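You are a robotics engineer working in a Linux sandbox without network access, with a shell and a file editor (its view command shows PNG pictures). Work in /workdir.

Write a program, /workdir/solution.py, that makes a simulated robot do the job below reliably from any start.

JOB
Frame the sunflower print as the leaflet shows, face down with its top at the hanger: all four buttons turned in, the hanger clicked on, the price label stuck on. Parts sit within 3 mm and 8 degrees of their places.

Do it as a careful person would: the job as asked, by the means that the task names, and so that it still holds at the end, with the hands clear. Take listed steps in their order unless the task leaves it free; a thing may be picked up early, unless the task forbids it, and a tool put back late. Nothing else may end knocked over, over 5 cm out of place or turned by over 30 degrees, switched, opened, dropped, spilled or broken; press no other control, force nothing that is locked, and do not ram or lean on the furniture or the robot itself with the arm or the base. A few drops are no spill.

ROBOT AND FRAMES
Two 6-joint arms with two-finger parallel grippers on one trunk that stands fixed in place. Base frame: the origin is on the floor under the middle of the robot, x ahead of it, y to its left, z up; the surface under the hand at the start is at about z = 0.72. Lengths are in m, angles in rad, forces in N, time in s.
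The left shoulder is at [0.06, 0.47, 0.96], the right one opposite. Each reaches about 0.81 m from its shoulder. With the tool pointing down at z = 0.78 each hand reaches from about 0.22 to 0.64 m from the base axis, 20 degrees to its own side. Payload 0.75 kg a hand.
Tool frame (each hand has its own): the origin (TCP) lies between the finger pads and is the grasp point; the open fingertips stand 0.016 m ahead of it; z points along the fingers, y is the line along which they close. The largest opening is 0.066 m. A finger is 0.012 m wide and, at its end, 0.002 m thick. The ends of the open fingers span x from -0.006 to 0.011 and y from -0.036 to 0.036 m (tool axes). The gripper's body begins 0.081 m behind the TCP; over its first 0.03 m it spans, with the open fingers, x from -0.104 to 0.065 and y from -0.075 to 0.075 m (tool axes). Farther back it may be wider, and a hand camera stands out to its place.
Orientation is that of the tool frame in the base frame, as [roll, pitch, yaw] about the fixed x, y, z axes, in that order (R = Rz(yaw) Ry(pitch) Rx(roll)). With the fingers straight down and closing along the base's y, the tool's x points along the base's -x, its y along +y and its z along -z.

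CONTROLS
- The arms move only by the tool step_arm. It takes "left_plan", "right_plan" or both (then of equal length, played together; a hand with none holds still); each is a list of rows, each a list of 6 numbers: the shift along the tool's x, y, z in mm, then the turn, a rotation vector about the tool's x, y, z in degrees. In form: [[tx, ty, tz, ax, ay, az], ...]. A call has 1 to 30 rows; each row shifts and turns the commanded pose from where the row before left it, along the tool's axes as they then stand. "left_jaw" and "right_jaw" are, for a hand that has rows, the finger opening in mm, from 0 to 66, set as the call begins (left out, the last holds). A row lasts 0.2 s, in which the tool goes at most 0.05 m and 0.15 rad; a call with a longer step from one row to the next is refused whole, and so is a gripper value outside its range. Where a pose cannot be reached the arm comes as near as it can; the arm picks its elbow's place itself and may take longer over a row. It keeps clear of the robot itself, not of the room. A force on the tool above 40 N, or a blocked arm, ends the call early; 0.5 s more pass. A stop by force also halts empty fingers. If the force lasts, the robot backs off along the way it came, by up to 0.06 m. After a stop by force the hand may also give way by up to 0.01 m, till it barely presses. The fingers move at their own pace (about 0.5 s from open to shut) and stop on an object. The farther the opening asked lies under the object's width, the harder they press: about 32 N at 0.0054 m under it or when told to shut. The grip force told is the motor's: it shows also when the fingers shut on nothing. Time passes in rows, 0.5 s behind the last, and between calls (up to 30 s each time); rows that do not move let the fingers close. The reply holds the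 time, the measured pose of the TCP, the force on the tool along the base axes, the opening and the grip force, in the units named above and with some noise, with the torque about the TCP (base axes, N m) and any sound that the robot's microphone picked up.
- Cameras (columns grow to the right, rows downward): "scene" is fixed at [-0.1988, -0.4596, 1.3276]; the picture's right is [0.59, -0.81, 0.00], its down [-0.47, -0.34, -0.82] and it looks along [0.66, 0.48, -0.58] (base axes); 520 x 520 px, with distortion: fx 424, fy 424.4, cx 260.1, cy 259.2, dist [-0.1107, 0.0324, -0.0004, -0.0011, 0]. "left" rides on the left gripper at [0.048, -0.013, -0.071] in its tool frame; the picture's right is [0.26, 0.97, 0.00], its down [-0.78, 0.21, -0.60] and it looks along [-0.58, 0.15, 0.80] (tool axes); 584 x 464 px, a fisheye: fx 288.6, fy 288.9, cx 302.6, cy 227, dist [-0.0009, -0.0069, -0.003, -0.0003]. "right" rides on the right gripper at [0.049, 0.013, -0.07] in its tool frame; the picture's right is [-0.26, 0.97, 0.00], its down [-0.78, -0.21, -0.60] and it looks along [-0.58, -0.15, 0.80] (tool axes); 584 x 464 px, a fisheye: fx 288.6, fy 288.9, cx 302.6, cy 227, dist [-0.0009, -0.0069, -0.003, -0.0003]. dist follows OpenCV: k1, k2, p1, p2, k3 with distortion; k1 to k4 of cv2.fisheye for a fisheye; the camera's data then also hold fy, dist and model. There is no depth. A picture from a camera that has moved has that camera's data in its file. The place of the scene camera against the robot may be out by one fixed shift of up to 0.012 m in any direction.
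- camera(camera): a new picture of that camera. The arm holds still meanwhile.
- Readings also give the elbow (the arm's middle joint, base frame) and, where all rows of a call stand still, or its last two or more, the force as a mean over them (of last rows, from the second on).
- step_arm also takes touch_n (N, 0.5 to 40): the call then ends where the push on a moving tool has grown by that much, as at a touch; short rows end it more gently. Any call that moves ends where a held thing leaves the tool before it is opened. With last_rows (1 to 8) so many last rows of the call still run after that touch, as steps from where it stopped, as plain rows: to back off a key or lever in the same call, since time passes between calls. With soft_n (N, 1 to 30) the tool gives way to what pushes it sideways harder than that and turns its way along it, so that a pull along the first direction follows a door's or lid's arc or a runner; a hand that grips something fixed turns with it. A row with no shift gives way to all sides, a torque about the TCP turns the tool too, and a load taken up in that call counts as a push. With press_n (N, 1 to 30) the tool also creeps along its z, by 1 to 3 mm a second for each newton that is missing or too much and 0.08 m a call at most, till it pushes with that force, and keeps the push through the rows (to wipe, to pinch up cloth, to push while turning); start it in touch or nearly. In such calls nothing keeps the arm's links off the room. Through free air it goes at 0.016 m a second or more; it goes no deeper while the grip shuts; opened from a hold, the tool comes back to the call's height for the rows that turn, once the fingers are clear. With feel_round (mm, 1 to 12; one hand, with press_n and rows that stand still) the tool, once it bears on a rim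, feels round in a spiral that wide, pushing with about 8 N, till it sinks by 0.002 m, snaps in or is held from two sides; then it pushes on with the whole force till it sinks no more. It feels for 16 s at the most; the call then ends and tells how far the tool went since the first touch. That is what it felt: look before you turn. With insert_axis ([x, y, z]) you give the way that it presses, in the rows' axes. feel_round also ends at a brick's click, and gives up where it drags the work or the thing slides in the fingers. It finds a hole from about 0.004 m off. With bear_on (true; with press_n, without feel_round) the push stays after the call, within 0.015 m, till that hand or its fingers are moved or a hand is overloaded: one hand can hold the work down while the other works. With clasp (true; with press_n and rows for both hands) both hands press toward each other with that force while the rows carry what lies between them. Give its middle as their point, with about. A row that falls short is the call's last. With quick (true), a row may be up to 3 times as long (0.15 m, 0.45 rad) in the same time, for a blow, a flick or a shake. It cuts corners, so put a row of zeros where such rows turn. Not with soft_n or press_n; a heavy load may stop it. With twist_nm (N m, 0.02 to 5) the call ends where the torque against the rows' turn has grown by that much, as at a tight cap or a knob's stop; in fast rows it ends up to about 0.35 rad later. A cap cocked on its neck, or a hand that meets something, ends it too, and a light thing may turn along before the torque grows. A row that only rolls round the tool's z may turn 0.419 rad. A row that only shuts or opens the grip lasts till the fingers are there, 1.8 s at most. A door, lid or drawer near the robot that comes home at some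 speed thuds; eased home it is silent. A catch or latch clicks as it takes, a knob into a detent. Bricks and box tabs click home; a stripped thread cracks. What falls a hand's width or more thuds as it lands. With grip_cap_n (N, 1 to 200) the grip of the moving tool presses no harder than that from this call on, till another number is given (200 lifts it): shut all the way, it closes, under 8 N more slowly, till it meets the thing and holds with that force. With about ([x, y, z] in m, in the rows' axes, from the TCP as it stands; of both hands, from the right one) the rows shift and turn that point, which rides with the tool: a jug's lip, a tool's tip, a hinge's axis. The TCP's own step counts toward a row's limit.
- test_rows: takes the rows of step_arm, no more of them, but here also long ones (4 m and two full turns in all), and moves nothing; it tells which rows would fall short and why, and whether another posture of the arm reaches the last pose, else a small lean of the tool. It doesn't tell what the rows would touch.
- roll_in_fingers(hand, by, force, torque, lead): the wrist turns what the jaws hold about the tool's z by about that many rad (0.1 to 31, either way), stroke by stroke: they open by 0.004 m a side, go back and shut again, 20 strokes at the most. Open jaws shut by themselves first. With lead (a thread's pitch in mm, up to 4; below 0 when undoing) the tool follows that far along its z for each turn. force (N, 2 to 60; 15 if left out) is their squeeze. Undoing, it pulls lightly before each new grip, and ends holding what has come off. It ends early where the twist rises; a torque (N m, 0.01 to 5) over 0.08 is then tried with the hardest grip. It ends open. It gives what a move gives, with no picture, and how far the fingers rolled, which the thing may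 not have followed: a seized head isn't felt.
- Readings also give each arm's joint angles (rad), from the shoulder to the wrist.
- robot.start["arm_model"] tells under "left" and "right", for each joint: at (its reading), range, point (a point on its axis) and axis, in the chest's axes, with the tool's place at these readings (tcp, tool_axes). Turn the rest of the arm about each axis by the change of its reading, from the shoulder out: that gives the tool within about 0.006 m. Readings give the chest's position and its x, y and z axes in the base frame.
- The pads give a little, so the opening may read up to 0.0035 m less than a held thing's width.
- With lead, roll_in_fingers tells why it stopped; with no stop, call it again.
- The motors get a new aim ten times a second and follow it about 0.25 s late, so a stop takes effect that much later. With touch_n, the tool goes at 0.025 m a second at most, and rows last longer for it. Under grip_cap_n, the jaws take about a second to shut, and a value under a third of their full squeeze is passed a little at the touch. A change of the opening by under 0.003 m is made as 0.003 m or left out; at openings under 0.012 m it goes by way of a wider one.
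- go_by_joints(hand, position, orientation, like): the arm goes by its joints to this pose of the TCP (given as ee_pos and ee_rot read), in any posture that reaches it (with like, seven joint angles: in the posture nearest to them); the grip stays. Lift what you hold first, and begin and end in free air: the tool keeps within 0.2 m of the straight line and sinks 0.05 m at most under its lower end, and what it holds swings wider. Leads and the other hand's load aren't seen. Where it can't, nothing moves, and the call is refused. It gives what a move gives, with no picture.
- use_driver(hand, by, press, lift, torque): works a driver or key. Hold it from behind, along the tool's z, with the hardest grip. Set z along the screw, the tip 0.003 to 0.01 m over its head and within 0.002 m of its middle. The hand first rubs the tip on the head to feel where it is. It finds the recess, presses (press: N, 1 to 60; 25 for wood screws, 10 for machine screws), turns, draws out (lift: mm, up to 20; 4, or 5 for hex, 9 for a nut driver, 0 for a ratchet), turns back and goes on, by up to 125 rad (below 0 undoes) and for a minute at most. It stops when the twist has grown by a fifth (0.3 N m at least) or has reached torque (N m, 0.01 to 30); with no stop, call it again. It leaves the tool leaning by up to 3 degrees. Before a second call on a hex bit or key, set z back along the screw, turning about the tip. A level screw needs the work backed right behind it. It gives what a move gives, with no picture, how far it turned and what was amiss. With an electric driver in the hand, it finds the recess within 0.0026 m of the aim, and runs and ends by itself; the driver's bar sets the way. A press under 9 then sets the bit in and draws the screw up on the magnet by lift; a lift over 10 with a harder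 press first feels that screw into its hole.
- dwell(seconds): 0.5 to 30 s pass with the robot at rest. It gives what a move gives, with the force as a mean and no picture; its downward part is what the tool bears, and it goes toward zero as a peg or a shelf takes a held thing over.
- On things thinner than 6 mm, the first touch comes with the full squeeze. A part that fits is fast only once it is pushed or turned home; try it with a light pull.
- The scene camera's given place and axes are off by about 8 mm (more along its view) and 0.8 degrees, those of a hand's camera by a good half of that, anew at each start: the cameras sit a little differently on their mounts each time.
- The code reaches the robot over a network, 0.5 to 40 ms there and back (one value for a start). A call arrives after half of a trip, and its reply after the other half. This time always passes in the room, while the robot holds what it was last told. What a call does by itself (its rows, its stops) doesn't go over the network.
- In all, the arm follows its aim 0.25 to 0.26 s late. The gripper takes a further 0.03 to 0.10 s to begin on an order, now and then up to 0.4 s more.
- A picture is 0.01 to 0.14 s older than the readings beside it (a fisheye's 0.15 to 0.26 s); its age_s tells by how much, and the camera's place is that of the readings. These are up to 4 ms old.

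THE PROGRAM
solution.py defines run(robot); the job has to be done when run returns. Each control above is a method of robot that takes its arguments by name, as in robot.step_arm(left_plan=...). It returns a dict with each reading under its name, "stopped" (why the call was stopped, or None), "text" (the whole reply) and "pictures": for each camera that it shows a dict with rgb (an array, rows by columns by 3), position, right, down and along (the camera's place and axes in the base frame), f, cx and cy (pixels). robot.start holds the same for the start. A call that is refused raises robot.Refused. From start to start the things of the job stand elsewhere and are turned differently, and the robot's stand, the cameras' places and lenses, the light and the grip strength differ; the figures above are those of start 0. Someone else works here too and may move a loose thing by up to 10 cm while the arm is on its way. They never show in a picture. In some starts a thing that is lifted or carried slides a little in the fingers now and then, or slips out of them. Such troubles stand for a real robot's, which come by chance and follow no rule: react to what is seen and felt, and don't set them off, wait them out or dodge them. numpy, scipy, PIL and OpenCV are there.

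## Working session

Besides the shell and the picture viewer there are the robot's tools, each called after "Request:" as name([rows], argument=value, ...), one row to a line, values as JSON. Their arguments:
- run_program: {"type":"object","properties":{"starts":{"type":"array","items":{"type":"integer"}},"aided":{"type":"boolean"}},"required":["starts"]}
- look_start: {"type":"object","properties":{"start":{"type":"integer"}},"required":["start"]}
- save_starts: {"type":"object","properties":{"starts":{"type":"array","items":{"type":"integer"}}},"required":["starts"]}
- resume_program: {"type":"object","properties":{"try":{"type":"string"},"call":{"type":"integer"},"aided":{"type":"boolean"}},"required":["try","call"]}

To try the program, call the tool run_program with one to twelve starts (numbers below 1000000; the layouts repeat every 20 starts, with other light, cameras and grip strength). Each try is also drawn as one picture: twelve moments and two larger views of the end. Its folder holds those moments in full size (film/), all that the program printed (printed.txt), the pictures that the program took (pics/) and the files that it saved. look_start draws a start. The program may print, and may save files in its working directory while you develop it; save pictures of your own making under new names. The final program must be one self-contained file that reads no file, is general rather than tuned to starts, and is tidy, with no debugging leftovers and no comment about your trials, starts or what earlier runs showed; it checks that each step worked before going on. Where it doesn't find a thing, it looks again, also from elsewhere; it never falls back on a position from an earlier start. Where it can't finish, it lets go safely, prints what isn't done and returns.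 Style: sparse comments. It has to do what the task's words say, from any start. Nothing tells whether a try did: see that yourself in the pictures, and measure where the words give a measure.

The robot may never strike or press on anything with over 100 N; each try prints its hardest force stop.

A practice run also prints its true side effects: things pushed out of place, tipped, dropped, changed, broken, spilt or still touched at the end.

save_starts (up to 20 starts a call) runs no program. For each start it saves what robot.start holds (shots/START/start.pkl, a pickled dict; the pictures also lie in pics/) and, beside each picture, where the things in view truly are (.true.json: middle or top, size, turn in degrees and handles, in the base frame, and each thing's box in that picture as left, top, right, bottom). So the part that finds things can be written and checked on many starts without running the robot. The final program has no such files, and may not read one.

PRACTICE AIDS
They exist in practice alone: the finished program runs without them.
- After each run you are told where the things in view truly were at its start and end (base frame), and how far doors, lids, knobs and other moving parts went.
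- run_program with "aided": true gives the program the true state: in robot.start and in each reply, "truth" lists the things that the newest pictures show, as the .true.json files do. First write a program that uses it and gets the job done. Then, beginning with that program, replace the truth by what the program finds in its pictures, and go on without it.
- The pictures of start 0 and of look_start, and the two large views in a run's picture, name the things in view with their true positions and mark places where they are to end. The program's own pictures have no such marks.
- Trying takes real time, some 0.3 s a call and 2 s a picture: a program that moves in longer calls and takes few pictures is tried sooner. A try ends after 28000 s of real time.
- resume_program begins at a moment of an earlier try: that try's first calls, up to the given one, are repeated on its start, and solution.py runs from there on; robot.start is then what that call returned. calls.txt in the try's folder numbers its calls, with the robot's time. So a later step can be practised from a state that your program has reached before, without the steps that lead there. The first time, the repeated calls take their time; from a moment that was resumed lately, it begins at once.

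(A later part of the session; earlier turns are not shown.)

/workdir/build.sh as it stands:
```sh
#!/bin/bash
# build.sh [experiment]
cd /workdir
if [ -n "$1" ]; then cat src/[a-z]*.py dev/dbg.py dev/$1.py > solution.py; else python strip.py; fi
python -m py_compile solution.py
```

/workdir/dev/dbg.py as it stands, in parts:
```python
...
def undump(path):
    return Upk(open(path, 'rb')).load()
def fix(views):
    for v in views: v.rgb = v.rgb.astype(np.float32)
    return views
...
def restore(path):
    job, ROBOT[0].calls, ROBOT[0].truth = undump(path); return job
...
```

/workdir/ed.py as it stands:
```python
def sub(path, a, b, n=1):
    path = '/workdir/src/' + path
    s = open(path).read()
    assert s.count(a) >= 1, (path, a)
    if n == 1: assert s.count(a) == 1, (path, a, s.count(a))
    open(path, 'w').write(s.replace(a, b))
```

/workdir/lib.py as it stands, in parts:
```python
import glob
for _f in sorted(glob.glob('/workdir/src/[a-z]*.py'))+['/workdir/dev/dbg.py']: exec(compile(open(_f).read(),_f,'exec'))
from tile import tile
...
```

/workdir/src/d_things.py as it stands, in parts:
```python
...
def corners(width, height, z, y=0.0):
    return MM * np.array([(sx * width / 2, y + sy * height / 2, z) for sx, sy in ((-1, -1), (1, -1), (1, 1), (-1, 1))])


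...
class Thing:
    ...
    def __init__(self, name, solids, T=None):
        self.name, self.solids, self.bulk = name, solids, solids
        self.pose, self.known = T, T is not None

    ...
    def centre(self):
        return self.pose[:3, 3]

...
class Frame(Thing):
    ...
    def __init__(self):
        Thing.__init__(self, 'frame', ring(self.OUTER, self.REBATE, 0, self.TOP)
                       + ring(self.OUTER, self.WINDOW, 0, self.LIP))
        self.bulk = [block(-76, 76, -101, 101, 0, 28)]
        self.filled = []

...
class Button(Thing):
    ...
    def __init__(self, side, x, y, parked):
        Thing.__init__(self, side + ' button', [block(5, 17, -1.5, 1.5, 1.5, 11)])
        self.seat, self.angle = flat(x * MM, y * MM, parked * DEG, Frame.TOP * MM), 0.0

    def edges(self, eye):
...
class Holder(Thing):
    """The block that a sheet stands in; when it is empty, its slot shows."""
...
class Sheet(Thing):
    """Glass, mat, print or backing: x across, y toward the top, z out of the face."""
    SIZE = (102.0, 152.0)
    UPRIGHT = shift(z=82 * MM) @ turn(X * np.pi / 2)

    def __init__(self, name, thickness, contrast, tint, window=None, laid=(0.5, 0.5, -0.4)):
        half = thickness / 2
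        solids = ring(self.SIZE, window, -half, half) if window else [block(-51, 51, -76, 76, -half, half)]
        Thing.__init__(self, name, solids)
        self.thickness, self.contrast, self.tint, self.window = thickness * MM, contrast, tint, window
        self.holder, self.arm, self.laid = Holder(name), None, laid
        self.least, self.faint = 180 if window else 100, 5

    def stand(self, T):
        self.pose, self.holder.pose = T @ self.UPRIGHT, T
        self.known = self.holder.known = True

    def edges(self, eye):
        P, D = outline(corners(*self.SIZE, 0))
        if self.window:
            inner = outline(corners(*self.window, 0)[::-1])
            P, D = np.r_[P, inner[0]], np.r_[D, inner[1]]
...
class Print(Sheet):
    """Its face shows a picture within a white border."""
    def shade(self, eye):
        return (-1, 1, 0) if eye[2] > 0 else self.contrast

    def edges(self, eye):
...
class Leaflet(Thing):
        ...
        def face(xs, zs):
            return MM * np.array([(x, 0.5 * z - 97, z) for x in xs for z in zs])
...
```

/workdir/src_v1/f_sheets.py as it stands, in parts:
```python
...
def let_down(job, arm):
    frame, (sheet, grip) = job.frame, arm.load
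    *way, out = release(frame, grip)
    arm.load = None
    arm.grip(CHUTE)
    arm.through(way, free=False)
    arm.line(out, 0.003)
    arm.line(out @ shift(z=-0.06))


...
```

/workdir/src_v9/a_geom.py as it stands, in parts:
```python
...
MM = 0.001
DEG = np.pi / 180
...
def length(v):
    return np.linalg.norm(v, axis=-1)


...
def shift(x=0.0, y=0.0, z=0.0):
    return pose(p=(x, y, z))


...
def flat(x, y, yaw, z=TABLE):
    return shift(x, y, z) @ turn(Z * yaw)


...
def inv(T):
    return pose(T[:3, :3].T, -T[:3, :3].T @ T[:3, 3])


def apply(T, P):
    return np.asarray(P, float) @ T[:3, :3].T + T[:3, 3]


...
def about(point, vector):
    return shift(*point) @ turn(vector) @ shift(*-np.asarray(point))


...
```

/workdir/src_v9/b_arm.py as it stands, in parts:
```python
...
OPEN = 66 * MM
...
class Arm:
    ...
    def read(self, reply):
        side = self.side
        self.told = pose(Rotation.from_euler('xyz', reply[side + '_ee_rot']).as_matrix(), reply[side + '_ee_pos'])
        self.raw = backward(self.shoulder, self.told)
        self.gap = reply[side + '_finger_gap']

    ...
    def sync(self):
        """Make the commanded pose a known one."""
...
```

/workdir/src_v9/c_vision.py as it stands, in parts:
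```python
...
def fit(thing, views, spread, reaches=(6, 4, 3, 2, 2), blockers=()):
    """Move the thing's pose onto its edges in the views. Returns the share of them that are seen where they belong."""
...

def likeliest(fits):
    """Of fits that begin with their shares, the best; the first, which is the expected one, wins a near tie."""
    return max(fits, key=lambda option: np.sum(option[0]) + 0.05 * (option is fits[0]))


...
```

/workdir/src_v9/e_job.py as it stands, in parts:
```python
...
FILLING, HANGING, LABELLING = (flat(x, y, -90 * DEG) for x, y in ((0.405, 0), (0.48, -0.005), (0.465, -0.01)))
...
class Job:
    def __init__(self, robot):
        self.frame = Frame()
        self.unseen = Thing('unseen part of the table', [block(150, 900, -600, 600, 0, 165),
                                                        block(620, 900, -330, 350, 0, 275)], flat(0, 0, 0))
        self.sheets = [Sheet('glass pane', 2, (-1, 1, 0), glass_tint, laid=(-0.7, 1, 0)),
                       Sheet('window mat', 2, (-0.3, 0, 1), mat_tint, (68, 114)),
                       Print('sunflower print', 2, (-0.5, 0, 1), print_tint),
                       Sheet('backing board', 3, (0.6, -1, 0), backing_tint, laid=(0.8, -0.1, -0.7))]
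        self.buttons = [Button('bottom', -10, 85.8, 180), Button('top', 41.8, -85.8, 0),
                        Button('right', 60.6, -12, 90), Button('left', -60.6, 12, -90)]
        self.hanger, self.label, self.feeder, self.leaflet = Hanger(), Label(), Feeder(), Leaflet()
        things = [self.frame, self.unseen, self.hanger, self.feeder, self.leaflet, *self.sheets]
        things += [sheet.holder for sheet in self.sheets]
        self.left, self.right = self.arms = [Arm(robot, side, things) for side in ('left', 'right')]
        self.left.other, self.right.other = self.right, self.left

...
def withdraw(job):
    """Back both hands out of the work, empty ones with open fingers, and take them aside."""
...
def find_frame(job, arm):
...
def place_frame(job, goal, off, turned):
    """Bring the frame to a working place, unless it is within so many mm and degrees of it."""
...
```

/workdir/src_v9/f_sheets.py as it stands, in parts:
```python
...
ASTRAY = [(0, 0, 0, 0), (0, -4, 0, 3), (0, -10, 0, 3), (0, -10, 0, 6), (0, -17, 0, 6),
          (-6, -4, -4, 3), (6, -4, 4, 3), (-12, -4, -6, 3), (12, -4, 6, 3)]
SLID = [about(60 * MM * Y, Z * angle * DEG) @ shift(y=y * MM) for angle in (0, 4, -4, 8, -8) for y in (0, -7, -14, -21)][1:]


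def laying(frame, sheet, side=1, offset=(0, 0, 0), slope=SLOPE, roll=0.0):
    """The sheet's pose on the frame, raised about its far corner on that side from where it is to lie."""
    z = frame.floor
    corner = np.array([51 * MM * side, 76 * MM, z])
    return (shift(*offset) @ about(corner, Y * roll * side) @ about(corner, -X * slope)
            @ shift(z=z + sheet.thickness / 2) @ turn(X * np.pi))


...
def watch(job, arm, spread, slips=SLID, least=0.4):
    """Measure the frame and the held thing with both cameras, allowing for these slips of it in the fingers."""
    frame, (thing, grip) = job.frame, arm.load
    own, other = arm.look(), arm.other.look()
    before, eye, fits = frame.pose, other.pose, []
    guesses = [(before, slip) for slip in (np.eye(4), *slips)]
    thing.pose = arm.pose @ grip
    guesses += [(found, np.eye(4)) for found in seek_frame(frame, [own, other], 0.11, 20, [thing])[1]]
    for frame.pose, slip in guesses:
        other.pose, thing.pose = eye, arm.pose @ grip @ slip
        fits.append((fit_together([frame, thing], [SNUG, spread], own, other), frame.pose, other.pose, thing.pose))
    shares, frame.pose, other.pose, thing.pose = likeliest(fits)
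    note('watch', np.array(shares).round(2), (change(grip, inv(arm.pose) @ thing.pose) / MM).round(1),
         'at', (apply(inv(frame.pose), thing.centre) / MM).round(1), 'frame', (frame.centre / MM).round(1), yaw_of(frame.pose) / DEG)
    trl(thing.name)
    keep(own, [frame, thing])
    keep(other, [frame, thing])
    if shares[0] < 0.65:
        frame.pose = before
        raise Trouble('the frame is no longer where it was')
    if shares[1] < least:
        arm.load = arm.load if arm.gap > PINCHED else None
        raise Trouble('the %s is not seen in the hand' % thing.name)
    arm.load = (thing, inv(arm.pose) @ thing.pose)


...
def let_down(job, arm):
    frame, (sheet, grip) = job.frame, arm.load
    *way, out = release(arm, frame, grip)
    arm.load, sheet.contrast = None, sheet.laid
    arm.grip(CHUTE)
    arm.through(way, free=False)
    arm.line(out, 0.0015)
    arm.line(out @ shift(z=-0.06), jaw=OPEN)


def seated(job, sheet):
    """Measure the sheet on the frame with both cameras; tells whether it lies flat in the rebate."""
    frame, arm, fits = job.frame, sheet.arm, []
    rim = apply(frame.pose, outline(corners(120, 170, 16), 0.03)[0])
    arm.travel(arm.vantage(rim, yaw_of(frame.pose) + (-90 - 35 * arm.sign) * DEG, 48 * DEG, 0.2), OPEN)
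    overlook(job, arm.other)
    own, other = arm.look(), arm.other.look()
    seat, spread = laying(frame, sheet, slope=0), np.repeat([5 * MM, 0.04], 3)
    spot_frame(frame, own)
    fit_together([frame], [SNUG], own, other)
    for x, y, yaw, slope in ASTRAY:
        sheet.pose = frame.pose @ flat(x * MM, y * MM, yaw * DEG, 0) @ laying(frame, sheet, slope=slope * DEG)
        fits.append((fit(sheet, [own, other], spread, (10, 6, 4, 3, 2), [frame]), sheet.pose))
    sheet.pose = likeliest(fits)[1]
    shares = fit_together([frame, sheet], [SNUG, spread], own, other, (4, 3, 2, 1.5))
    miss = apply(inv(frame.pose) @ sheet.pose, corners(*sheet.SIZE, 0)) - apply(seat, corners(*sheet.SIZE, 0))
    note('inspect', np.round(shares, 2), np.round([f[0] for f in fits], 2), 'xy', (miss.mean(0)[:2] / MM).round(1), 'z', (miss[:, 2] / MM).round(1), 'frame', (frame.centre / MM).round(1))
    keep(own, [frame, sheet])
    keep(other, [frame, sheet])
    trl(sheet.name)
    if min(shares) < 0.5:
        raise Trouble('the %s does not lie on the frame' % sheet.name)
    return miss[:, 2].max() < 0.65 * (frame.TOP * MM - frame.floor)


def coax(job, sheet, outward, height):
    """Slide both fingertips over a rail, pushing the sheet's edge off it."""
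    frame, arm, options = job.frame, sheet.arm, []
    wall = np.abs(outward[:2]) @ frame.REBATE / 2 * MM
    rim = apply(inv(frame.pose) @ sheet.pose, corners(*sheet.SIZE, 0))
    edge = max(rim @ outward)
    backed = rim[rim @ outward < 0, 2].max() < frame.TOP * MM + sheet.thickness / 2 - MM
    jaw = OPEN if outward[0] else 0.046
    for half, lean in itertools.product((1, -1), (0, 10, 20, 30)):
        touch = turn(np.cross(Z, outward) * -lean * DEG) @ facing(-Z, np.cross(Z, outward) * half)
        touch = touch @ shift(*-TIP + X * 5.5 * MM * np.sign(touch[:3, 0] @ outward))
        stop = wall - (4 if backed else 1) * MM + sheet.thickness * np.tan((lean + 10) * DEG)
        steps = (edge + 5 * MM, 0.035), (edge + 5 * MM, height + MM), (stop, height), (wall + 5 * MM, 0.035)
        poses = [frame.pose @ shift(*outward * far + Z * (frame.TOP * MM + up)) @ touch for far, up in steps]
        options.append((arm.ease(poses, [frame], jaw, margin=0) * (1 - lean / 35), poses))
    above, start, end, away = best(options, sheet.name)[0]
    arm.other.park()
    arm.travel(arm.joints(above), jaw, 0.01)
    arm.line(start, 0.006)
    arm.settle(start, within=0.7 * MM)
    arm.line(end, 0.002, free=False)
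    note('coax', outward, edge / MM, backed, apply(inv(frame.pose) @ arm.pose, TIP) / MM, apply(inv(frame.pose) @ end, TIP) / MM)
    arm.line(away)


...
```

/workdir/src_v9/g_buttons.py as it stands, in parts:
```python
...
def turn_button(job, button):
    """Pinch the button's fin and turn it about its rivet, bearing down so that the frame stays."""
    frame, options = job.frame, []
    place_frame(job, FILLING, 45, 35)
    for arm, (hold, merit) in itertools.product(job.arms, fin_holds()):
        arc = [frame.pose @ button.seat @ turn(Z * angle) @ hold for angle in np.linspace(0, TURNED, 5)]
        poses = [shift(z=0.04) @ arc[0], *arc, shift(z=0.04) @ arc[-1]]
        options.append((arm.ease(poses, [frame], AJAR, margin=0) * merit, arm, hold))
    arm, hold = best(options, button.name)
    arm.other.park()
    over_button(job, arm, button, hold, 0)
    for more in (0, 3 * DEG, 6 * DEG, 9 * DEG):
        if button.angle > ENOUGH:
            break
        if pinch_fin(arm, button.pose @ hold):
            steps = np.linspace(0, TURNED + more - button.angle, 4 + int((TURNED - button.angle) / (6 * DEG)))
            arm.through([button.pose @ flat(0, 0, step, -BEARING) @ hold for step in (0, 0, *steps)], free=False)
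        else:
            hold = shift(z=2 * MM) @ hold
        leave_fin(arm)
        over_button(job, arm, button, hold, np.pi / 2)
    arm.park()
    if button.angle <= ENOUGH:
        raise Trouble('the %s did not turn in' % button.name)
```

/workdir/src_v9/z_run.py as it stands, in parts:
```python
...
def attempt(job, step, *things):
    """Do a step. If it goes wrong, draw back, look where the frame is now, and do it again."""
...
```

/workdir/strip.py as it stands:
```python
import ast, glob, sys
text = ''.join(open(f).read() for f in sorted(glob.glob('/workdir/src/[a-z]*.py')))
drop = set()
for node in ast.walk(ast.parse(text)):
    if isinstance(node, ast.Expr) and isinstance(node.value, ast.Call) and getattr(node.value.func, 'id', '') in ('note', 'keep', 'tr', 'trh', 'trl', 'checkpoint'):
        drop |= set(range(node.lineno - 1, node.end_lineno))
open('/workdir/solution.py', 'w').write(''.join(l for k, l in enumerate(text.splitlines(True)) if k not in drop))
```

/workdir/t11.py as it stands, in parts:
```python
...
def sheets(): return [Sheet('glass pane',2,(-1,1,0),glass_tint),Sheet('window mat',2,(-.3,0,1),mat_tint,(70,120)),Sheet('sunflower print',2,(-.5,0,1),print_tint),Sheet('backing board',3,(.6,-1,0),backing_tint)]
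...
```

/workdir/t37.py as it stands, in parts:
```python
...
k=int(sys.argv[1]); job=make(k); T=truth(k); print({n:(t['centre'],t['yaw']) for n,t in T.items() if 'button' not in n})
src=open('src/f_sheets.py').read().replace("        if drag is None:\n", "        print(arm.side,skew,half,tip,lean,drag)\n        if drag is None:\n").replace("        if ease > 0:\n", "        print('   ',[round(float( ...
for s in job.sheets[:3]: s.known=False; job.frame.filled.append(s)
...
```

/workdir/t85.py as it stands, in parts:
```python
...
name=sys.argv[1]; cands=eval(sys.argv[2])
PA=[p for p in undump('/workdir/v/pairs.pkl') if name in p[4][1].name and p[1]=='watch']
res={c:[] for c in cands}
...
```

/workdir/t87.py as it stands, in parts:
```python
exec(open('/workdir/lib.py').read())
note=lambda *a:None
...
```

```bash
cd /workdir && python - <<'E'
exec(open('ed.py').read())
sub('d_things.py','''    """Glass, mat, print or backing: x across, y toward the top, z out of the face."""''',
'''    """Glass, mat, print or backing: x across, y toward the top, z out of the face.
    Its contrasts are for when it stands in its holder, is held over the frame, and lies in it."""''')
sub('d_things.py','''    def __init__(self, name, thickness, contrast, tint, window=None, laid=(0.5, 0.5, -0.4)):''',
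'''    def __init__(self, name, thickness, tint, contrasts, window=None):''')
sub('d_things.py','''        self.thickness, self.contrast, self.tint, self.window = thickness * MM, contrast, tint, window
        self.holder, self.arm, self.laid = Holder(name), None, laid
''','''        self.thickness, self.tint, self.contrasts, self.window = thickness * MM, tint, contrasts, window
        self.holder, self.arm = Holder(name), None
''')
sub('d_things.py','''        self.known = self.holder.known = True

''','''        self.known = self.holder.known = True

    def shade(self, eye):
        return self.contrasts[0 if self.known else 1 if self.arm.load else 2]

''')
sub('d_things.py','''        return (-1, 1, 0) if eye[2] > 0 else self.contrast
''','''        return (-1, 1, 0) if eye[2] > 0 else Sheet.shade(self, eye)
''')
sub('e_job.py','''        self.sheets = [Sheet('glass pane', 2, (-1, 1, 0), glass_tint, laid=(-0.7, 1, 0)),
                       Sheet('window mat', 2, (-0.3, 0, 1), mat_tint, (68, 114)),
                       Print('sunflower print', 2, (-0.5, 0, 1), print_tint),
                       Sheet('backing board', 3, (0.6, -1, 0), backing_tint, laid=(0.8, -0.1, -0.7))]
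''','''        self.sheets = [Sheet('glass pane', 2, glass_tint, [(-1, 1, 0), (-0.9, 1, 0.5), (-0.7, 1, 0)]),
                       Sheet('window mat', 2, mat_tint, [(-0.3, 0, 1), (-1, 0.25, 1), (0.5, 0.5, -0.4)], (68, 114)),
                       Print('sunflower print', 2, print_tint, [(-0.5, 0, 1), (-0.5, 0, 1), (0.5, 0.5, -0.4)]),
                       Sheet('backing board', 3, backing_tint, [(0.6, -1, 0), (0.82, -1, 0), (0.8, -0.1, -0.7)])]
''')
sub('f_sheets.py','''    arm.load, sheet.contrast = None, sheet.laid
''','''    arm.load = None
''')
sub('f_sheets.py','''          (-6, -4, -4, 3), (6, -4, 4, 3), (-12, -4, -6, 3), (12, -4, 6, 3)]
SLID = [about(60 * MM * Y, Z * angle * DEG) @ shift(y=y * MM) for angle in (0, 4, -4, 8, -8) for y in (0, -7, -14, -21)][1:]
''','''          (-6, -4, -4, 3), (6, -4, 4, 3), (-12, -4, -6, 3), (12, -4, 6, 3), (0, 5, 0, -2), (0, 13, 0, -3), (0, 22, 0, -4)]
SLID = [about(60 * MM * Y, Z * angle * DEG) @ shift(y=y * MM) for angle in (0, 4, -4, 8, -8) for y in (0, -7, -14, -21)][1:]
SLID += [shift(y=y * MM) for y in (7, 14)]
''')
sub('f_sheets.py','''        sheet.pose = frame.pose @ flat(x * MM, y * MM, yaw * DEG, 0) @ laying(frame, sheet, slope=slope * DEG)
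''','''        astray = flat(x * MM, y * MM, yaw * DEG, max(-0.152 * slope * DEG, 0))
        sheet.pose = frame.pose @ astray @ laying(frame, sheet, slope=slope * DEG)
''')
sub('f_sheets.py','likeliest(fits)[1]','likeliest(fits, 0.05)[1]')
sub('f_sheets.py','= likeliest(fits)\n','= likeliest(fits, 0.07)\n')
sub('c_vision.py','''def likeliest(fits):''','''def likeliest(fits, favour):''')
sub('c_vision.py','''np.sum(option[0]) + 0.05 * (option''','''np.sum(option[0]) + favour * (option''')
sub('g_buttons.py','''    place_frame(job, FILLING, 45, 35)
''','''    place_frame(job, FILLING, *((18, 20) if button.tried else (45, 35)))
    button.tried = True
''')
sub('d_things.py','''        self.seat, self.angle = flat(x * MM, y * MM, parked * DEG, Frame.TOP * MM), 0.0
''','''        self.seat, self.angle, self.tried = flat(x * MM, y * MM, parked * DEG, Frame.TOP * MM), 0.0, False
''')
E
grep -n "likeliest\|\.laid\|\.contrast\b" src/*; cat > t89.py <<'E'
exec(open('/workdir/lib.py').read())
import sys,collections,types
note=lambda *a:None
C={'glass pane':[(-0.7,1,0),(0.2,1,0.8)],'window mat':[(0.5,0.5,-0.4),(-0.45,-0.3,1)],'sunflower print':[(0.5,0.5,-0.4)],'backing board':[(0.8,-0.1,-0.7)]}
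PA=[p for p in undump('/workdir/v/pairs.pkl') if p[1]=='inspect']
R={}
for r,kind,own,other,(frame,sheet),true in PA:
  fix([own,other]); P0=sheet.pose; sheet.known=False; sheet.arm=types.SimpleNamespace(load=None)
  for c in C[sheet.name]:
    sheet.contrasts=[c]*3; fits=[]; spread=np.repeat([5 * MM, 0.04], 3)
    for x, y, yaw, slope in ASTRAY:
        astray = flat(x * MM, y * MM, yaw * DEG, max(-0.152 * slope * DEG, 0))
        sheet.pose = frame.pose @ astray @ laying(frame, sheet, slope=slope * DEG)
        fits.append((fit(sheet, [own, other], spread, (10, 6, 4, 3, 2), [frame]), sheet.pose))
    b=likeliest(fits,0.05); e=apply(inv(frame.pose),b[1][:3,3])/MM-true; cs=corners(102,152,0)
    wrong=[f[0] for f in fits if length(apply(f[1],cs)-apply(b[1],cs)).max()>4*MM]
    R.setdefault((sheet.name,c),[]).append((b[0],b[0]-max(wrong+[0]),*e))
    if length(e)>2.5: print(r,sheet.name,c,e.round(1),true)
  own.rgb=other.rgb=None
for k,a in R.items():
    a=np.array(a); print(k,len(a),'share',np.sort(a[:,0])[:4].round(2),'margin',np.sort(a[:,1])[:5].round(2),'err',a[:,2:].mean(0).round(2),a[:,2:].std(0).round(2))
E
time python t89.py
```

```text
src/c_vision.py:156:def likeliest(fits, favour):
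src/d_things.py:43:        return self.contrast
src/f_sheets.py:144:    shares, frame.pose, other.pose, thing.pose = likeliest(fits, 0.07)
src/f_sheets.py:230:    sheet.pose = likeliest(fits, 0.05)[1]
('glass pane', (-0.7, 1, 0)) 27 share [0.98 0.99 1.   1.  ] margin [0.01 0.02 0.03 0.03 0.04] err [-0.05 -0.16  1.11] [0.55 0.35 0.27]
('glass pane', (0.2, 1, 0.8)) 27 share [0.97 0.98 0.99 0.99] margin [0.   0.01 0.01 0.02 0.02] err [-0.06 -0.16  1.1 ] [0.53 0.34 0.27]
('window mat', (0.5, 0.5, -0.4)) 15 share [0.84 0.84 0.85 0.85] margin [0.12 0.12 0.14 0.15 0.16] err [ 0.07 -0.45  0.98] [0.53 0.42 0.2 ]
('window mat', (-0.45, -0.3, 1)) 15 share [0.85 0.86 0.86 0.86] margin [0.18 0.21 0.21 0.21 0.21] err [ 0.07 -0.49  0.94] [0.52 0.45 0.18]
('sunflower print', (0.5, 0.5, -0.4)) 21 share [1. 1. 1. 1.] margin [0.12 0.15 0.17 0.18 0.19] err [0.08 0.11 0.44] [0.43 0.37 0.17]
('backing board', (0.8, -0.1, -0.7)) 14 share [1. 1. 1. 1.] margin [0.25 0.26 0.26 0.27 0.28] err [-0.12  0.11  1.02] [0.55 0.47 0.32]
real	1m2.514s
user	1m0.285s
sys	0m1.245s
```

```bash
cd /workdir && cat dev/tow.py; sed -n '215,262p' runs/121_start275/calls.txt | cut -c1-60 | paste -sd' ' ; cat runs/121_start275/printed.txt; cat from.sh
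```

```text
@experiment
def run(robot):
    job = restore('/workdir/runs/116_start260/step17.pkl')
    for b in job.buttons: b.angle = np.pi / 2
    for arm in job.arms:
        arm.read(robot.start); arm.jaw = OPEN
    for arm in job.arms:
        arm.sync()
    job.frame.pose = HANGING
    find_frame(job, job.left); withdraw(job)
    steps = agenda(job)
    for k, (_, step, *things) in list(enumerate(steps))[18:]:
        attempt(job, step, *things)
        checkpoint(job, 'step%d' % k)
    note('JOB END')
    place_frame(job, FILLING, 12, 5)
    look_over(job)
    note('END')
215 541.2 s camera 216 541.3 s camera 217 545.3 s step_arm 218 546.3 s step_arm 219 547.2 s step_arm 220 548.2 s step_arm 221 549.1 s step_arm 222 550.1 s step_arm 223 551.0 s step_arm 224 551.1 s camera 225 551.1 s camera 226 557.2 s step_arm 227 557.2 s camera 228 557.3 s camera 229 561.3 s step_arm 230 565.6 s step_arm 231 570.9 s step_arm 232 573.3 s step_arm 233 577.6 s step_arm 234 579.3 s step_arm 235 579.3 s camera 236 579.4 s camera 237 586.1 s step_arm 238 592.7 s step_arm 239 596.2 s step_arm 240 598.4 s step_arm 241 599.3 s step_arm 242 600.3 s step_arm 243 601.2 s step_arm 244 602.2 s step_arm 245 603.1 s step_arm 246 604.1 s step_arm 247 605.0 s step_arm 248 606.0 s step_arm 249 608.3 s step_arm 250 610.1 s step_arm 251 617.1 s step_arm 252 620.6 s step_arm 253 626.7 s step_arm 254 626.7 s camera 255 626.8 s camera 256 633.4 s step_arm 257 640.0 s step_arm 258 643.1 s step_arm 259 645.3 s step_arm 260 646.2 s step_arm 261 647.2 s step_arm 262 648.1 s step_arm
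Trying again, since the backing board did not sink into the frame.
Trying again, since the backing board did not sink into the frame.
Trying again, since the backing board did not sink into the frame.
Stopped, since the backing board did not sink into the frame. Not done: laying in the backing board, tidying up, turning in the bottom button, turning in the top button, turning in the right button, turning in the left button, clicking on the hanger, sticking on the label, the last check.
#!/bin/bash
# from.sh run checkpoint first last
cd /workdir
./build.sh from
echo "RUN, CP, FIRST, LAST = '$1', '$2', $3, $4" >> solution.py
grep "dumped $2\$" runs/$1/notes.txt
```

```bash
cd /workdir && ls runs/121_start275/pics | sed -n '40,70p' | tr '\n' ' '; grep -n "option\|best backing" runs/122_start275/notes.txt | tail -8; cat >> dev/dbg.py <<'E'
def upgrade(job, robot):
    fresh = Job(robot)
    for a, b in zip(job.sheets + job.buttons, fresh.sheets + fresh.buttons):
        for k, v in b.__dict__.items():
            if k not in a.__dict__ or k == 'contrasts': a.__dict__[k] = v
    return job
E
cat > dev/far.py <<'E'
@experiment
def run(robot):
    job = upgrade(restore('/workdir/runs/122_start275/step10.pkl'), robot.r)
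    for arm in job.arms:
        arm.read(robot.start); arm.jaw = OPEN
    for arm in job.arms:
        arm.sync()
    sheet = job.sheets[3]
    sheet.known, sheet.arm = False, job.left if sheet.centre[1] > 0 else job.right
    withdraw(job); find_frame(job, job.left); withdraw(job)
    attempt(job, seat_sheet, sheet)
    withdraw(job)
    note('END')
E
sed -i 's/job = upgrade(restore(\(.*\)), robot.r)/job = upgrade(restore(\1), robot)/' dev/far.py; grep -n "def upgrade" -A3 dev/dbg.py; python - <<'E'
s=open('/workdir/dev/dbg.py').read()
s=s.replace("    fresh = Job(robot)\n","    import types\n    fresh = Job(types.SimpleNamespace(start={**robot.start, 'pictures': {k: dict(right=X, down=Y, along=Z, position=X) for k in ('left', 'right')}}))\n")
open('/workdir/dev/dbg.py','w').write(s)
E
./build.sh far
```

```text
055_left.png 070_left.json 070_left.png 075_left.json 075_left.png 086_left.json 086_left.png 087_right.json 087_right.png 091_left.json 091_left.png 092_right.json 092_right.png 094_left.json 094_left.png 095_right.json 095_right.png 098_left.json 098_left.png 099_right.json 099_right.png 107_left.json 107_left.png 108_right.json 108_right.png 113_right.json 113_right.png 127_right.json 127_right.png 128_left.json 128_left.png 140:[137 353s] option left -15 -1 0 0 0 0.267
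175:[172 445s] option right 0 1 18 33 102 0.345
177:[172 445s] option right 0 -1 18 33 102 0.330
179:[172 445s] option right 15 1 18 33 96 0.334
181:[172 445s] option right 15 -1 18 33 96 0.296
183:[172 445s] option right -15 1 21 36 108 0.341
185:[172 445s] option right -15 -1 21 39 108 0.363
186:[172 445s] best backing board 59.950
103:def upgrade(job, robot):
104-    fresh = Job(robot)
105-    for a, b in zip(job.sheets + job.buttons, fresh.sheets + fresh.buttons):
106-        for k, v in b.__dict__.items():
```

Request:
resume_program(try="121_start275", call=236, aided=true)

```text
start 275: the program ran to its end; ended at 1153 s after 210 calls; force stops 0; side effects: none; picture: runs/123_start275/film.png
truly, at the start (base frame, m): picture frame middle [0.494, 0.07, 0.728], turned -51.0 degrees; glass pane middle [0.469, 0.365, 0.802], turned -91.0 degrees; window mat middle [0.546, -0.289, 0.802], turned -70.0 degrees; sunflower print middle [0.574, 0.339, 0.802], turned -86.0 degrees; backing board middle [0.68, -0.171, 0.802], turned -59.0 degrees; price label middle [0.326, -0.27, 0.795], turned -111.0 degrees; picture hanger middle [0.322, 0.352, 0.725], turned 114.0 degrees; left turn button middle [0.458, 0.119, 0.741], turned to 0.0 degrees (shut 0.0, open 90.0); bottom turn button middle [0.549, 0.14, 0.741], turned to 0.0 degrees (shut 0.0, open 90.0); top turn button middle [0.46, -0.024, 0.741], turned to 0.0 degrees (shut 0.0, open 90.0); right turn button middle [0.531, 0.022, 0.741], turned to 0.0 degrees (shut 0.0, open 90.0); hanger block middle [0.39, 0.34, 0.729], turned -90.0 degrees; sheet holder middle [0.47, 0.365, 0.731], turned -91.0 degrees; sheet holder middle [0.576, 0.339, 0.731], turned -86.0 degrees
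truly, at the end (base frame, m): picture frame middle [0.373, -0.011, 0.728], turned -89.0 degrees; sunflower print middle [0.374, -0.011, 0.731], turned -89.0 degrees; backing board middle [0.379, -0.012, 0.738], turned -89.0 degrees; price label middle [0.326, -0.27, 0.795], turned -111.0 degrees; picture hanger middle [0.322, 0.352, 0.725], turned 114.0 degrees; top turn button middle [0.288, -0.064, 0.741], turned to 0.0 degrees (shut 0.0, open 90.0); right turn button middle [0.372, -0.072, 0.741], turned to 0.0 degrees (shut 0.0, open 90.0); left turn button middle [0.374, 0.049, 0.741], turned to 0.0 degrees (shut 0.0, open 90.0); bottom turn button middle [0.457, 0.01, 0.741], turned to 7.4 degrees (shut 0.0, open 90.0); label feeder middle [0.368, -0.286, 0.757], turned -111.0 degrees; hanger block middle [0.39, 0.34, 0.729], turned -90.0 degrees; sheet holder middle [0.471, 0.365, 0.731], turned -91.0 degrees; sheet holder middle [0.577, 0.339, 0.731], turned -86.0 degrees; framing leaflet middle [0.816, 0.148, 0.853], turned -86.0 degrees; sheet holder middle [0.593, -0.224, 0.731], turned -58.0 degrees; sheet holder middle [0.542, -0.291, 0.731], turned -69.0 degrees
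truly, parts that move: left turn button turns from 0 (shut) to 90 (open) degrees: 0 at the start, 0 to 0 on the way, 0 at the end; bottom turn button turns from 0 (shut) to 90 (open) degrees: 0 at the start, 0 to 7.4 on the way, 7.4 at the end; top turn button turns from 0 (shut) to 90 (open) degrees: 0 at the start, 0 to 0 on the way, 0 at the end; right turn button turns from 0 (shut) to 90 (open) degrees: 0 at the start, 0 to 0 on the way, 0 at the end
Trying again, since the backing board is out of reach.
Trying again, since the backing board is out of reach.
Trying again, since the backing board is out of reach.
```

```bash
cd /workdir && grep -v "settle" runs/123_start275/notes.txt | cut -c1-230 | head -70
```

```text
[169 580s]   moved glass pane [0.421, -0.003, 0.726] -91.0 -> [0.409, -0.002, 0.726] -90.0 tilt 0
[169 580s]   moved window mat [0.421, -0.003, 0.729] -91.0 -> [0.409, -0.002, 0.729] -90.0 tilt 0
[169 580s]   moved backing board [0.68, -0.171, 0.802] -59.0 -> [0.434, 0.006, 0.743] -85.0 tilt 7
[179 611s] frame 0.697 [0.56, 0.76, 0.67] [406.9939  -1.6503 720.3182] -89.658
[187 638s] frame 0.584 [0.73, 0.73, 0.46] [406.64    -1.6727 719.0353] -89.442
[187 638s] inspect [0.96 0.73] [0.59 0.59 0.6  0.6  0.58 0.59 0.56 0.59 0.15 0.56 0.72 0.73] xy [-8.1 26.2] z [19.9 16.5  2.   5.4] frame [406.7  -1.6 718.9]
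[187 638s]   true in frame backing board [-8. 25. 23.] 5.000 7 [0.732, 0.755] [0.409, -0.002, 0.728] -90.000
[187 638s] best backing board 0.109
[200 668s] coax [-1. -0. -0.] 64.291 False [-60.2623   0.1137  20.5316] [-57.5504   0.      17.8811]
[206 687s] frame 0.686 [0.72, 0.73, 0.45] [406.5177  -2.2038 718.8242] -89.540
[206 687s] inspect [0.95 0.76] [0.69 0.69 0.62 0.63 0.62 0.69 0.69 0.69 0.69 0.69 0.76 0.76] xy [ 2.8 21.3] z [18.2 22.1  5.4  1.5] frame [406.6  -2.1 718.8]
[206 687s]   true in frame backing board [ 2. 21. 24.] -1.000 7 [0.732, 0.756] [0.408, -0.003, 0.728] -90.000
[206 687s] best backing board -0.143
[206 687s] TROUBLE seat_sheet the backing board is out of reach 
[215 717s] frame 0.713 [0.75, 0.75, 0.68] [406.5866  -1.9873 720.2474] -89.718
[223 744s] frame 0.699 [0.75, 0.75, 0.48] [406.6269  -1.9612 718.8859] -89.496
[223 744s] inspect [0.95 0.76] [0.7  0.7  0.63 0.63 0.62 0.7  0.7  0.7  0.7  0.7  0.76 0.76] xy [ 2.8 21.2] z [18.  22.   5.4  1.4] frame [406.7  -1.9 718.9]
[223 744s]   true in frame backing board [ 2. 21. 24.] -1.000 7 [0.732, 0.756] [0.408, -0.003, 0.728] -90.000
[223 744s] best backing board -0.143
[223 744s] TROUBLE seat_sheet the backing board is out of reach 
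[232 775s] frame 0.703 [0.76, 0.76, 0.67] [408.5346  -2.16   721.4816] -89.447
[240 802s] frame 0.701 [0.73, 0.73, 0.47] [406.3153  -2.1416 718.849 ] -89.516
[240 802s] inspect [0.95 0.75] [0.67 0.67 0.61 0.61 0.61 0.67 0.67 0.68 0.68 0.68 0.75 0.75] xy [ 2.9 21.2] z [18.2 22.   5.3  1.5] frame [406.4  -2.1 718.9]
[240 802s]   true in frame backing board [ 2. 21. 24.] -1.000 7 [0.732, 0.756] [0.408, -0.003, 0.728] -90.000
[240 802s] best backing board -0.143
[240 802s] TROUBLE seat_sheet the backing board is out of reach 
[249 833s] frame 0.713 [0.75, 0.75, 0.67] [406.852   -2.1638 720.2066] -89.657
[257 860s] frame 0.697 [0.72, 0.72, 0.46] [406.4294  -2.2613 718.8433] -89.533
[257 860s] inspect [0.95 0.76] [0.67 0.66 0.61 0.62 0.62 0.67 0.66 0.68 0.66 0.68 0.76 0.76] xy [ 2.8 21.1] z [18.1 22.   5.4  1.4] frame [406.5  -2.2 718.9]
[257 860s]   true in frame backing board [ 2. 21. 24.] -1.000 7 [0.732, 0.756] [0.408, -0.003, 0.728] -90.000
[257 860s] best backing board 0.032
[260 875s]   moved backing board [0.429, -0.005, 0.744] -91.0 -> [0.433, -0.005, 0.764] -89.0 tilt 13
[269 887s]   moved backing board [0.434, -0.006, 0.767] -89.0 -> [0.412, -0.007, 0.738] -88.0 tilt 3
[269 887s] coax [0. 1. 0.] 97.464 False [ 0.774  91.2489 30.5964] [ 0.     82.8554 18.75  ]
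[274 901s] frame 0.754 [0.78, 0.78, 0.78] [400.574   -3.3418 719.0014] -89.429
[274 901s] inspect [0.94 0.93] [0.93 0.68 0.59 0.58 0.59 0.68 0.68 0.15 0.68 0.93 0.93 0.93] xy [3.7 9.2] z [6.2 9.9 5.6 1.9] frame [400.6  -3.1 718.9]
[274 901s]   true in frame backing board [ 3.  9. 18.] 2.000 3 [0.732, 0.745] [0.402, -0.004, 0.728] -90.000
[274 901s] best backing board 0.466
[287 930s] coax [1. 0. 0.] 56.428 False [57.5911  2.5527 17.5254] [56.679  0.    15.   ]
[293 948s] frame 0.745 [0.81, 0.82, 0.81] [400.6858  -3.0008 719.0058] -89.244
[293 948s] inspect [0.88 0.95] [0.95 0.69 0.66 0.65 0.65 0.67 0.67 0.95 0.18 0.95 0.94 0.94] xy [1.1 8.7] z [5.9 9.7 5.4 1.6] frame [400.8  -3.  718.9]
[293 948s]   true in frame backing board [ 0.  7. 18.] 1.000 3 [0.732, 0.745] [0.403, -0.004, 0.728] -90.000
[293 948s] best backing board 0.042
[305 973s] coax [0. 1. 0.] 84.678 False [-0.0271 90.3199 28.7804] [ 0.     82.8554 19.25  ]
[310 987s] frame 0.749 [0.57, 0.81, 0.81] [391.9075  -5.1661 719.0991] -89.052
[310 987s] inspect [0.9  0.96] [0.96 0.96 0.67 0.67 0.67 0.96 0.96 0.88 0.16 0.96 0.96 0.96] xy [1.1 8.2] z [ 6.  10.1  5.4  1.3] frame [392.   -5.2 719. ]
[310 987s]   true in frame backing board [ 1.1  7.  18. ] 0.000 3 [0.732, 0.745] [0.394, -0.006, 0.728] -89.000
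[310 987s] best backing board 0.473
[323 1016s] coax [1. 0. 0.] 52.147 False [57.0331  2.042  17.5283] [56.679 -0.    14.   ]
[329 1033s] frame 0.745 [0.74, 0.74, 0.73] [392.0214  -4.825  718.7182] -89.100
[329 1033s] inspect [0.83 0.96] [0.96 0.96 0.67 0.67 0.67 0.96 0.68 0.95 0.17 0.96 0.96 0.96] xy [0.4 8.3] z [5.8 9.9 5.4 1.2] frame [392.3  -4.9 718.5]
[329 1033s]   true in frame backing board [ 1.1  7.  18. ] 0.000 3 [0.732, 0.745] [0.394, -0.005, 0.728] -89.000
[329 1033s] best backing board 0.104
[342 1060s] coax [0. 1. 0.] 84.426 False [-0.1956 89.3467 25.4011] [-0.     82.4754 17.8811]
[348 1075s] frame 0.750 [0.48, 0.74, 0.74] [381.0728  -7.8147 718.8031] -89.157
[348 1075s] inspect [0.79 0.95] [0.94 0.94 0.68 0.68 0.68 0.94 0.94 0.77 0.14 0.94 0.94 0.94] xy [0.3 7.4] z [ 5.6 10.1  5.5  1. ] frame [381.2  -8.  718.7]
[348 1075s]   true in frame backing board [ 1.1  7.  18. ] 0.000 3 [0.732, 0.745] [0.383, -0.008, 0.728] -89.000
[348 1075s] best backing board 0.121
[361 1102s] coax [0. 1. 0.] 83.532 False [-0.1999 88.8617 25.6021] [ 0.     82.4754 16.8811]
[367 1117s] frame 0.737 [0.5, 0.73, 0.74] [371.4149 -11.2841 718.6322] -89.046
[367 1117s] inspect [0.8  0.95] [0.95 0.95 0.68 0.68 0.67 0.95 0.95 0.95 0.16 0.95 0.95 0.95] xy [0.4 6.4] z [ 5.8 10.2  5.4  1. ] frame [371.5 -11.4 718.5]
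[367 1117s]   true in frame backing board [ 0.1  6.  18. ] 0.000 3 [0.732, 0.745] [0.373, -0.012, 0.728] -89.000
[367 1117s] best backing board 0.569
[372 1136s] coax [1. 0. 0.] 51.711 False [57.4715  0.8955 18.3187] [56.679 -0.    17.   ]
[378 1153s] frame 0.742 [0.74, 0.74, 0.74] [371.4981 -11.3952 718.6952] -89.002
[378 1153s] inspect [0.8  0.96] [0.95 0.95 0.67 0.67 0.66 0.95 0.95 0.94 0.16 0.95 0.95 0.95] xy [0.4 6.6] z [ 5.7 10.1  5.6  1.3] frame [371.7 -11.5 718.6]
[378 1153s]   true in frame backing board [ 1.1  6.  18. ] 0.000 3 [0.732, 0.745] [0.373, -0.011, 0.728] -89.000
[378 1153s] TROUBLE seat_sheet the backing board did not sink into the frame 
[378 1153s] CRASH Trouble the backing board did not sink into the frame [('attempt', 2133)]
[378 1153s] dumped kept
```

```bash
cd /workdir && python - <<'E'
exec(open('ed.py').read())
sub('f_sheets.py','''    jaw = OPEN if outward[0] else 0.046
    for half, lean in itertools.product((1, -1), (0, 10, 20, 30)):
''','''    jaw = 0.046 if outward[1] < 0 else OPEN
    for half, lean in itertools.product((1, -1), range(0, 41, 10)):
''')
sub('f_sheets.py','(1 - lean / 35), poses))','(1 - lean / 42), poses))')
E
./build.sh far
```

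```text
(no output)
```

Request:
resume_program(try="121_start275", call=236, aided=true)

```text
start 275: the program ran to its end; ended at 1255 s after 258 calls; force stops 0; side effects: none; picture: runs/124_start275/film.png
truly, at the start (base frame, m): picture frame middle [0.494, 0.07, 0.728], turned -51.0 degrees; glass pane middle [0.469, 0.365, 0.802], turned -91.0 degrees; window mat middle [0.546, -0.289, 0.802], turned -70.0 degrees; sunflower print middle [0.574, 0.339, 0.802], turned -86.0 degrees; backing board middle [0.68, -0.171, 0.802], turned -59.0 degrees; price label middle [0.326, -0.27, 0.795], turned -111.0 degrees; picture hanger middle [0.322, 0.352, 0.725], turned 114.0 degrees; left turn button middle [0.458, 0.119, 0.741], turned to 0.0 degrees (shut 0.0, open 90.0); bottom turn button middle [0.549, 0.14, 0.741], turned to 0.0 degrees (shut 0.0, open 90.0); top turn button middle [0.46, -0.024, 0.741], turned to 0.0 degrees (shut 0.0, open 90.0); right turn button middle [0.531, 0.022, 0.741], turned to 0.0 degrees (shut 0.0, open 90.0); hanger block middle [0.39, 0.34, 0.729], turned -90.0 degrees; sheet holder middle [0.47, 0.365, 0.731], turned -91.0 degrees; sheet holder middle [0.576, 0.339, 0.731], turned -86.0 degrees
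truly, at the end (base frame, m): picture frame middle [0.409, 0.0, 0.728], turned -89.0 degrees; backing board middle [0.409, 0.0, 0.733], turned -89.0 degrees; price label middle [0.326, -0.27, 0.795], turned -111.0 degrees; picture hanger middle [0.322, 0.352, 0.725], turned 114.0 degrees; label feeder middle [0.368, -0.286, 0.757], turned -111.0 degrees; hanger block middle [0.39, 0.34, 0.729], turned -90.0 degrees; sheet holder middle [0.471, 0.365, 0.731], turned -91.0 degrees; sheet holder middle [0.542, -0.291, 0.731], turned -69.0 degrees; sheet holder middle [0.577, 0.339, 0.731], turned -86.0 degrees; top turn button middle [0.324, -0.053, 0.741], turned to 0.0 degrees (shut 0.0, open 90.0); left turn button middle [0.41, 0.061, 0.741], turned to 0.0 degrees (shut 0.0, open 90.0); right turn button middle [0.407, -0.061, 0.741], turned to 0.0 degrees (shut 0.0, open 90.0); sheet holder middle [0.593, -0.224, 0.731], turned -58.0 degrees
truly, parts that move: left turn button turns from 0 (shut) to 90 (open) degrees: 0 at the start, 0 to 0 on the way, 0 at the end; bottom turn button turns from 0 (shut) to 90 (open) degrees: 0 at the start, 0 to 4.8 on the way, 4.8 at the end; top turn button turns from 0 (shut) to 90 (open) degrees: 0 at the start, 0 to 0 on the way, 0 at the end; right turn button turns from 0 (shut) to 90 (open) degrees: 0 at the start, 0 to 0 on the way, 0 at the end
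Trying again, since the backing board did not sink into the frame.
```

```bash
cd /workdir && grep -v "settle\| frame 0" runs/124_start275/notes.txt | sed 's/\[[0-9. ]*\] xy/xy/' | cut -c1-170 | head -50
```

```text
[169 580s]   moved window mat [0.421, -0.003, 0.729] -91.0 -> [0.409, -0.002, 0.729] -90.0 tilt 0
[169 580s]   moved backing board [0.68, -0.171, 0.802] -59.0 -> [0.434, 0.006, 0.743] -85.0 tilt 7
[187 638s] inspect [0.97 0.73] xy [-8.1 26.2] z [20.  16.8  2.1  5.3] frame [406.7  -1.7 718.8]
[187 638s]   true in frame backing board [-8. 25. 23.] 5.000 7 [0.732, 0.755] [0.409, -0.002, 0.728] -90.000
[187 638s] best backing board 0.131
[200 668s]   moved backing board [0.433, 0.004, 0.743] -86.0 -> [0.426, -0.006, 0.743] -94.0 tilt 6
[200 668s] coax [-1. -0. -0.] 64.313 False [-60.2857  -0.2032  20.585 ] [-57.5504   0.      17.8811]
[206 687s] inspect [0.94 0.84] xy [ 3.5 18.4] z [19.8 14.9  0.8  5.6] frame [406.1  -2.7 718.8]
[206 687s]   true in frame backing board [ 3. 18. 23.] -4.000 6 [0.732, 0.754] [0.408, -0.003, 0.728] -90.000
[206 687s] best backing board 0.061
[209 702s]   moved backing board [0.426, -0.006, 0.743] -94.0 -> [0.43, -0.003, 0.768] -95.0 tilt 15
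[218 714s]   moved backing board [0.429, -0.003, 0.768] -95.0 -> [0.41, -0.003, 0.738] -94.0 tilt 0
[218 714s] coax [0. 1. 0.] 97.501 False [-1.8996 85.0785 24.257 ] [-0.     82.8554 17.75  ]
[223 728s] inspect [0.92 0.95] xy [-0.1  2.4] z [4.9 5.1 6.  5.7] frame [406.5  -2.7 718.7]
[223 728s]   true in frame backing board [ 0.  2. 18.] -4.000 0 [0.736, 0.739] [0.408, -0.003, 0.728] -90.000
[223 728s] best backing board 0.474
[233 754s] coax [1. 0. 0.] 56.897 False [57.5988  1.2455 18.2005] [56.679  0.    16.5  ]
[239 772s] inspect [0.91 0.94] xy [-1.   2.2] z [4.9 5.2 6.  5.7] frame [406.4  -2.2 718.7]
[239 772s]   true in frame backing board [-1.  2. 18.] -4.000 0 [0.736, 0.739] [0.408, -0.003, 0.728] -90.000
[239 772s] best backing board 0.129
[252 801s] coax [-1. -0. -0.] 57.559 False [-60.5417   0.9644  20.4311] [-57.5504   0.      15.8811]
[258 820s] inspect [0.94 0.95] xy [1.1 2.4] z [5.2 4.9 5.6 5.9] frame [406.5  -2.  718.6]
[258 820s]   true in frame backing board [ 1.  2. 18.] -4.000 0 [0.736, 0.739] [0.408, -0.003, 0.728] -90.000
[258 820s] best backing board 0.462
[271 848s] coax [1. 0. 0.] 57.154 False [56.7466  1.5023 17.9974] [56.679  0.    16.   ]
[277 866s] inspect [0.94 0.95] xy [-0.9  2.2] z [5.  5.2 6.  5.8] frame [406.4  -1.4 718.5]
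[277 866s]   true in frame backing board [-1.  2. 18.] -4.000 0 [0.736, 0.739] [0.408, -0.002, 0.728] -89.000
[277 866s] best backing board 0.137
[290 895s] coax [-1. -0. -0.] 56.009 False [-60.7728  -0.038   20.5193] [-57.5504   0.      16.8811]
[296 914s] inspect [0.94 0.95] xy [0.5 2.3] z [5.1 5.1 5.8 5.9] frame [406.7  -1.2 718.5]
[296 914s]   true in frame backing board [ 0.  2. 18.] -3.000 0 [0.736, 0.739] [0.408, -0.002, 0.728] -89.000
[296 914s] best backing board 0.473
[304 937s] coax [1. 0. 0.] 54.962 False [57.2755  1.0934 18.4864] [56.679 -0.    17.   ]
[310 955s] inspect [0.94 0.95] xy [-0.4  2.2] z [4.9 5.1 6.  5.7] frame [406.8  -0.8 718.6]
[310 955s]   true in frame backing board [ 0.  2. 18.] -3.000 0 [0.736, 0.739] [0.408, -0.001, 0.728] -89.000
[310 955s] TROUBLE seat_sheet the backing board did not sink into the frame 
[327 1012s] inspect [0.93 0.95] xy [-0.5  2.2] z [4.7 5.1 6.1 5.7] frame [406.6  -0.9 718.6]
[327 1012s]   true in frame backing board [ 0.  2. 18.] -3.000 0 [0.736, 0.739] [0.408, -0.001, 0.728] -89.000
[327 1012s] best backing board 0.150
[340 1041s] coax [-1. -0. -0.] 54.552 False [-59.3196   1.4069  20.5291] [-57.5504   0.      17.8811]
[346 1059s] inspect [0.89 0.95] xy [1.  2.1] z [5.  5.  5.8 5.8] frame [406.9  -0.8 718.6]
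[346 1059s]   true in frame backing board [ 1.  2. 18.] -2.000 0 [0.736, 0.739] [0.408, -0.001, 0.728] -89.000
[346 1059s] best backing board 0.440
[359 1087s] coax [1. 0. 0.] 54.413 False [57.5298  2.3907 18.1772] [56.679 -0.    15.   ]
[365 1105s] inspect [0.91 0.96] xy [0.6 2. ] z [5.  5.  5.8 5.8] frame [406.6  -0.6 718.6]
[365 1105s]   true in frame backing board [ 1.  2. 18.] -2.000 0 [0.736, 0.739] [0.408, -0.001, 0.728] -89.000
[365 1105s] best backing board 0.465
[378 1133s] coax [1. 0. 0.] 53.872 False [57.241   1.7725 18.1915] [56.679  0.    16.5  ]
[384 1151s] inspect [0.91 0.96] xy [0.5 1.9] z [4.8 5.  5.9 5.7] frame [406.9   0.1 718.7]
[384 1151s]   true in frame backing board [ 0.  1. 18.] -2.000 0 [0.736, 0.739] [0.409, -0.001, 0.728] -89.000
```

```bash
cd /workdir && python - <<'E'
exec(open('ed.py').read())
sub('f_sheets.py','''    jaw = 0.046 if outward[1] < 0 else OPEN
''','''    askew = abs((inv(frame.pose) @ sheet.pose)[1, 0])
    deep, jaw = 4 * MM if backed else np.clip(0.09 * askew, MM, 6 * MM), 0.046 if outward[1] < 0 else OPEN
''')
sub('f_sheets.py','''        stop = wall - (4 if backed else 1) * MM + sheet''','''        stop = wall - deep + sheet''')
E
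./build.sh far
```

```text
(no output)
```

Request:
resume_program(try="121_start275", call=236, aided=true)

```text
start 275: the program ran to its end; ended at 788 s after 73 calls; force stops 0; side effects: none; picture: runs/125_start275/film.png
truly, at the start (base frame, m): picture frame middle [0.494, 0.07, 0.728], turned -51.0 degrees; glass pane middle [0.469, 0.365, 0.802], turned -91.0 degrees; window mat middle [0.546, -0.289, 0.802], turned -70.0 degrees; sunflower print middle [0.574, 0.339, 0.802], turned -86.0 degrees; backing board middle [0.68, -0.171, 0.802], turned -59.0 degrees; price label middle [0.326, -0.27, 0.795], turned -111.0 degrees; picture hanger middle [0.322, 0.352, 0.725], turned 114.0 degrees; left turn button middle [0.458, 0.119, 0.741], turned to 0.0 degrees (shut 0.0, open 90.0); bottom turn button middle [0.549, 0.14, 0.741], turned to 0.0 degrees (shut 0.0, open 90.0); top turn button middle [0.46, -0.024, 0.741], turned to 0.0 degrees (shut 0.0, open 90.0); right turn button middle [0.531, 0.022, 0.741], turned to 0.0 degrees (shut 0.0, open 90.0); hanger block middle [0.39, 0.34, 0.729], turned -90.0 degrees; sheet holder middle [0.47, 0.365, 0.731], turned -91.0 degrees; sheet holder middle [0.576, 0.339, 0.731], turned -86.0 degrees
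truly, at the end (base frame, m): picture frame middle [0.406, -0.005, 0.728], turned -91.0 degrees; sunflower print middle [0.406, -0.005, 0.731], turned -90.0 degrees; backing board middle [0.407, -0.006, 0.733], turned -90.0 degrees; price label middle [0.326, -0.27, 0.795], turned -111.0 degrees; picture hanger middle [0.322, 0.352, 0.725], turned 114.0 degrees; label feeder middle [0.368, -0.286, 0.757], turned -111.0 degrees; hanger block middle [0.39, 0.34, 0.729], turned -90.0 degrees; sheet holder middle [0.471, 0.365, 0.731], turned -91.0 degrees; sheet holder middle [0.542, -0.291, 0.731], turned -69.0 degrees; sheet holder middle [0.577, 0.339, 0.731], turned -86.0 degrees; top turn button middle [0.32, -0.056, 0.741], turned to 0.0 degrees (shut 0.0, open 90.0); right turn button middle [0.403, -0.066, 0.741], turned to 0.0 degrees (shut 0.0, open 90.0); left turn button middle [0.409, 0.055, 0.741], turned to 0.0 degrees (shut 0.0, open 90.0); sheet holder middle [0.593, -0.224, 0.731], turned -58.0 degrees
truly, parts that move: left turn button turns from 0 (shut) to 90 (open) degrees: 0 at the start, 0 to 0 on the way, 0 at the end; bottom turn button turns from 0 (shut) to 90 (open) degrees: 0 at the start, 0 to 3.9 on the way, 3.9 at the end; top turn button turns from 0 (shut) to 90 (open) degrees: 0 at the start, 0 to 0 on the way, 0 at the end; right turn button turns from 0 (shut) to 90 (open) degrees: 0 at the start, 0 to 0 on the way, 0 at the end
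```

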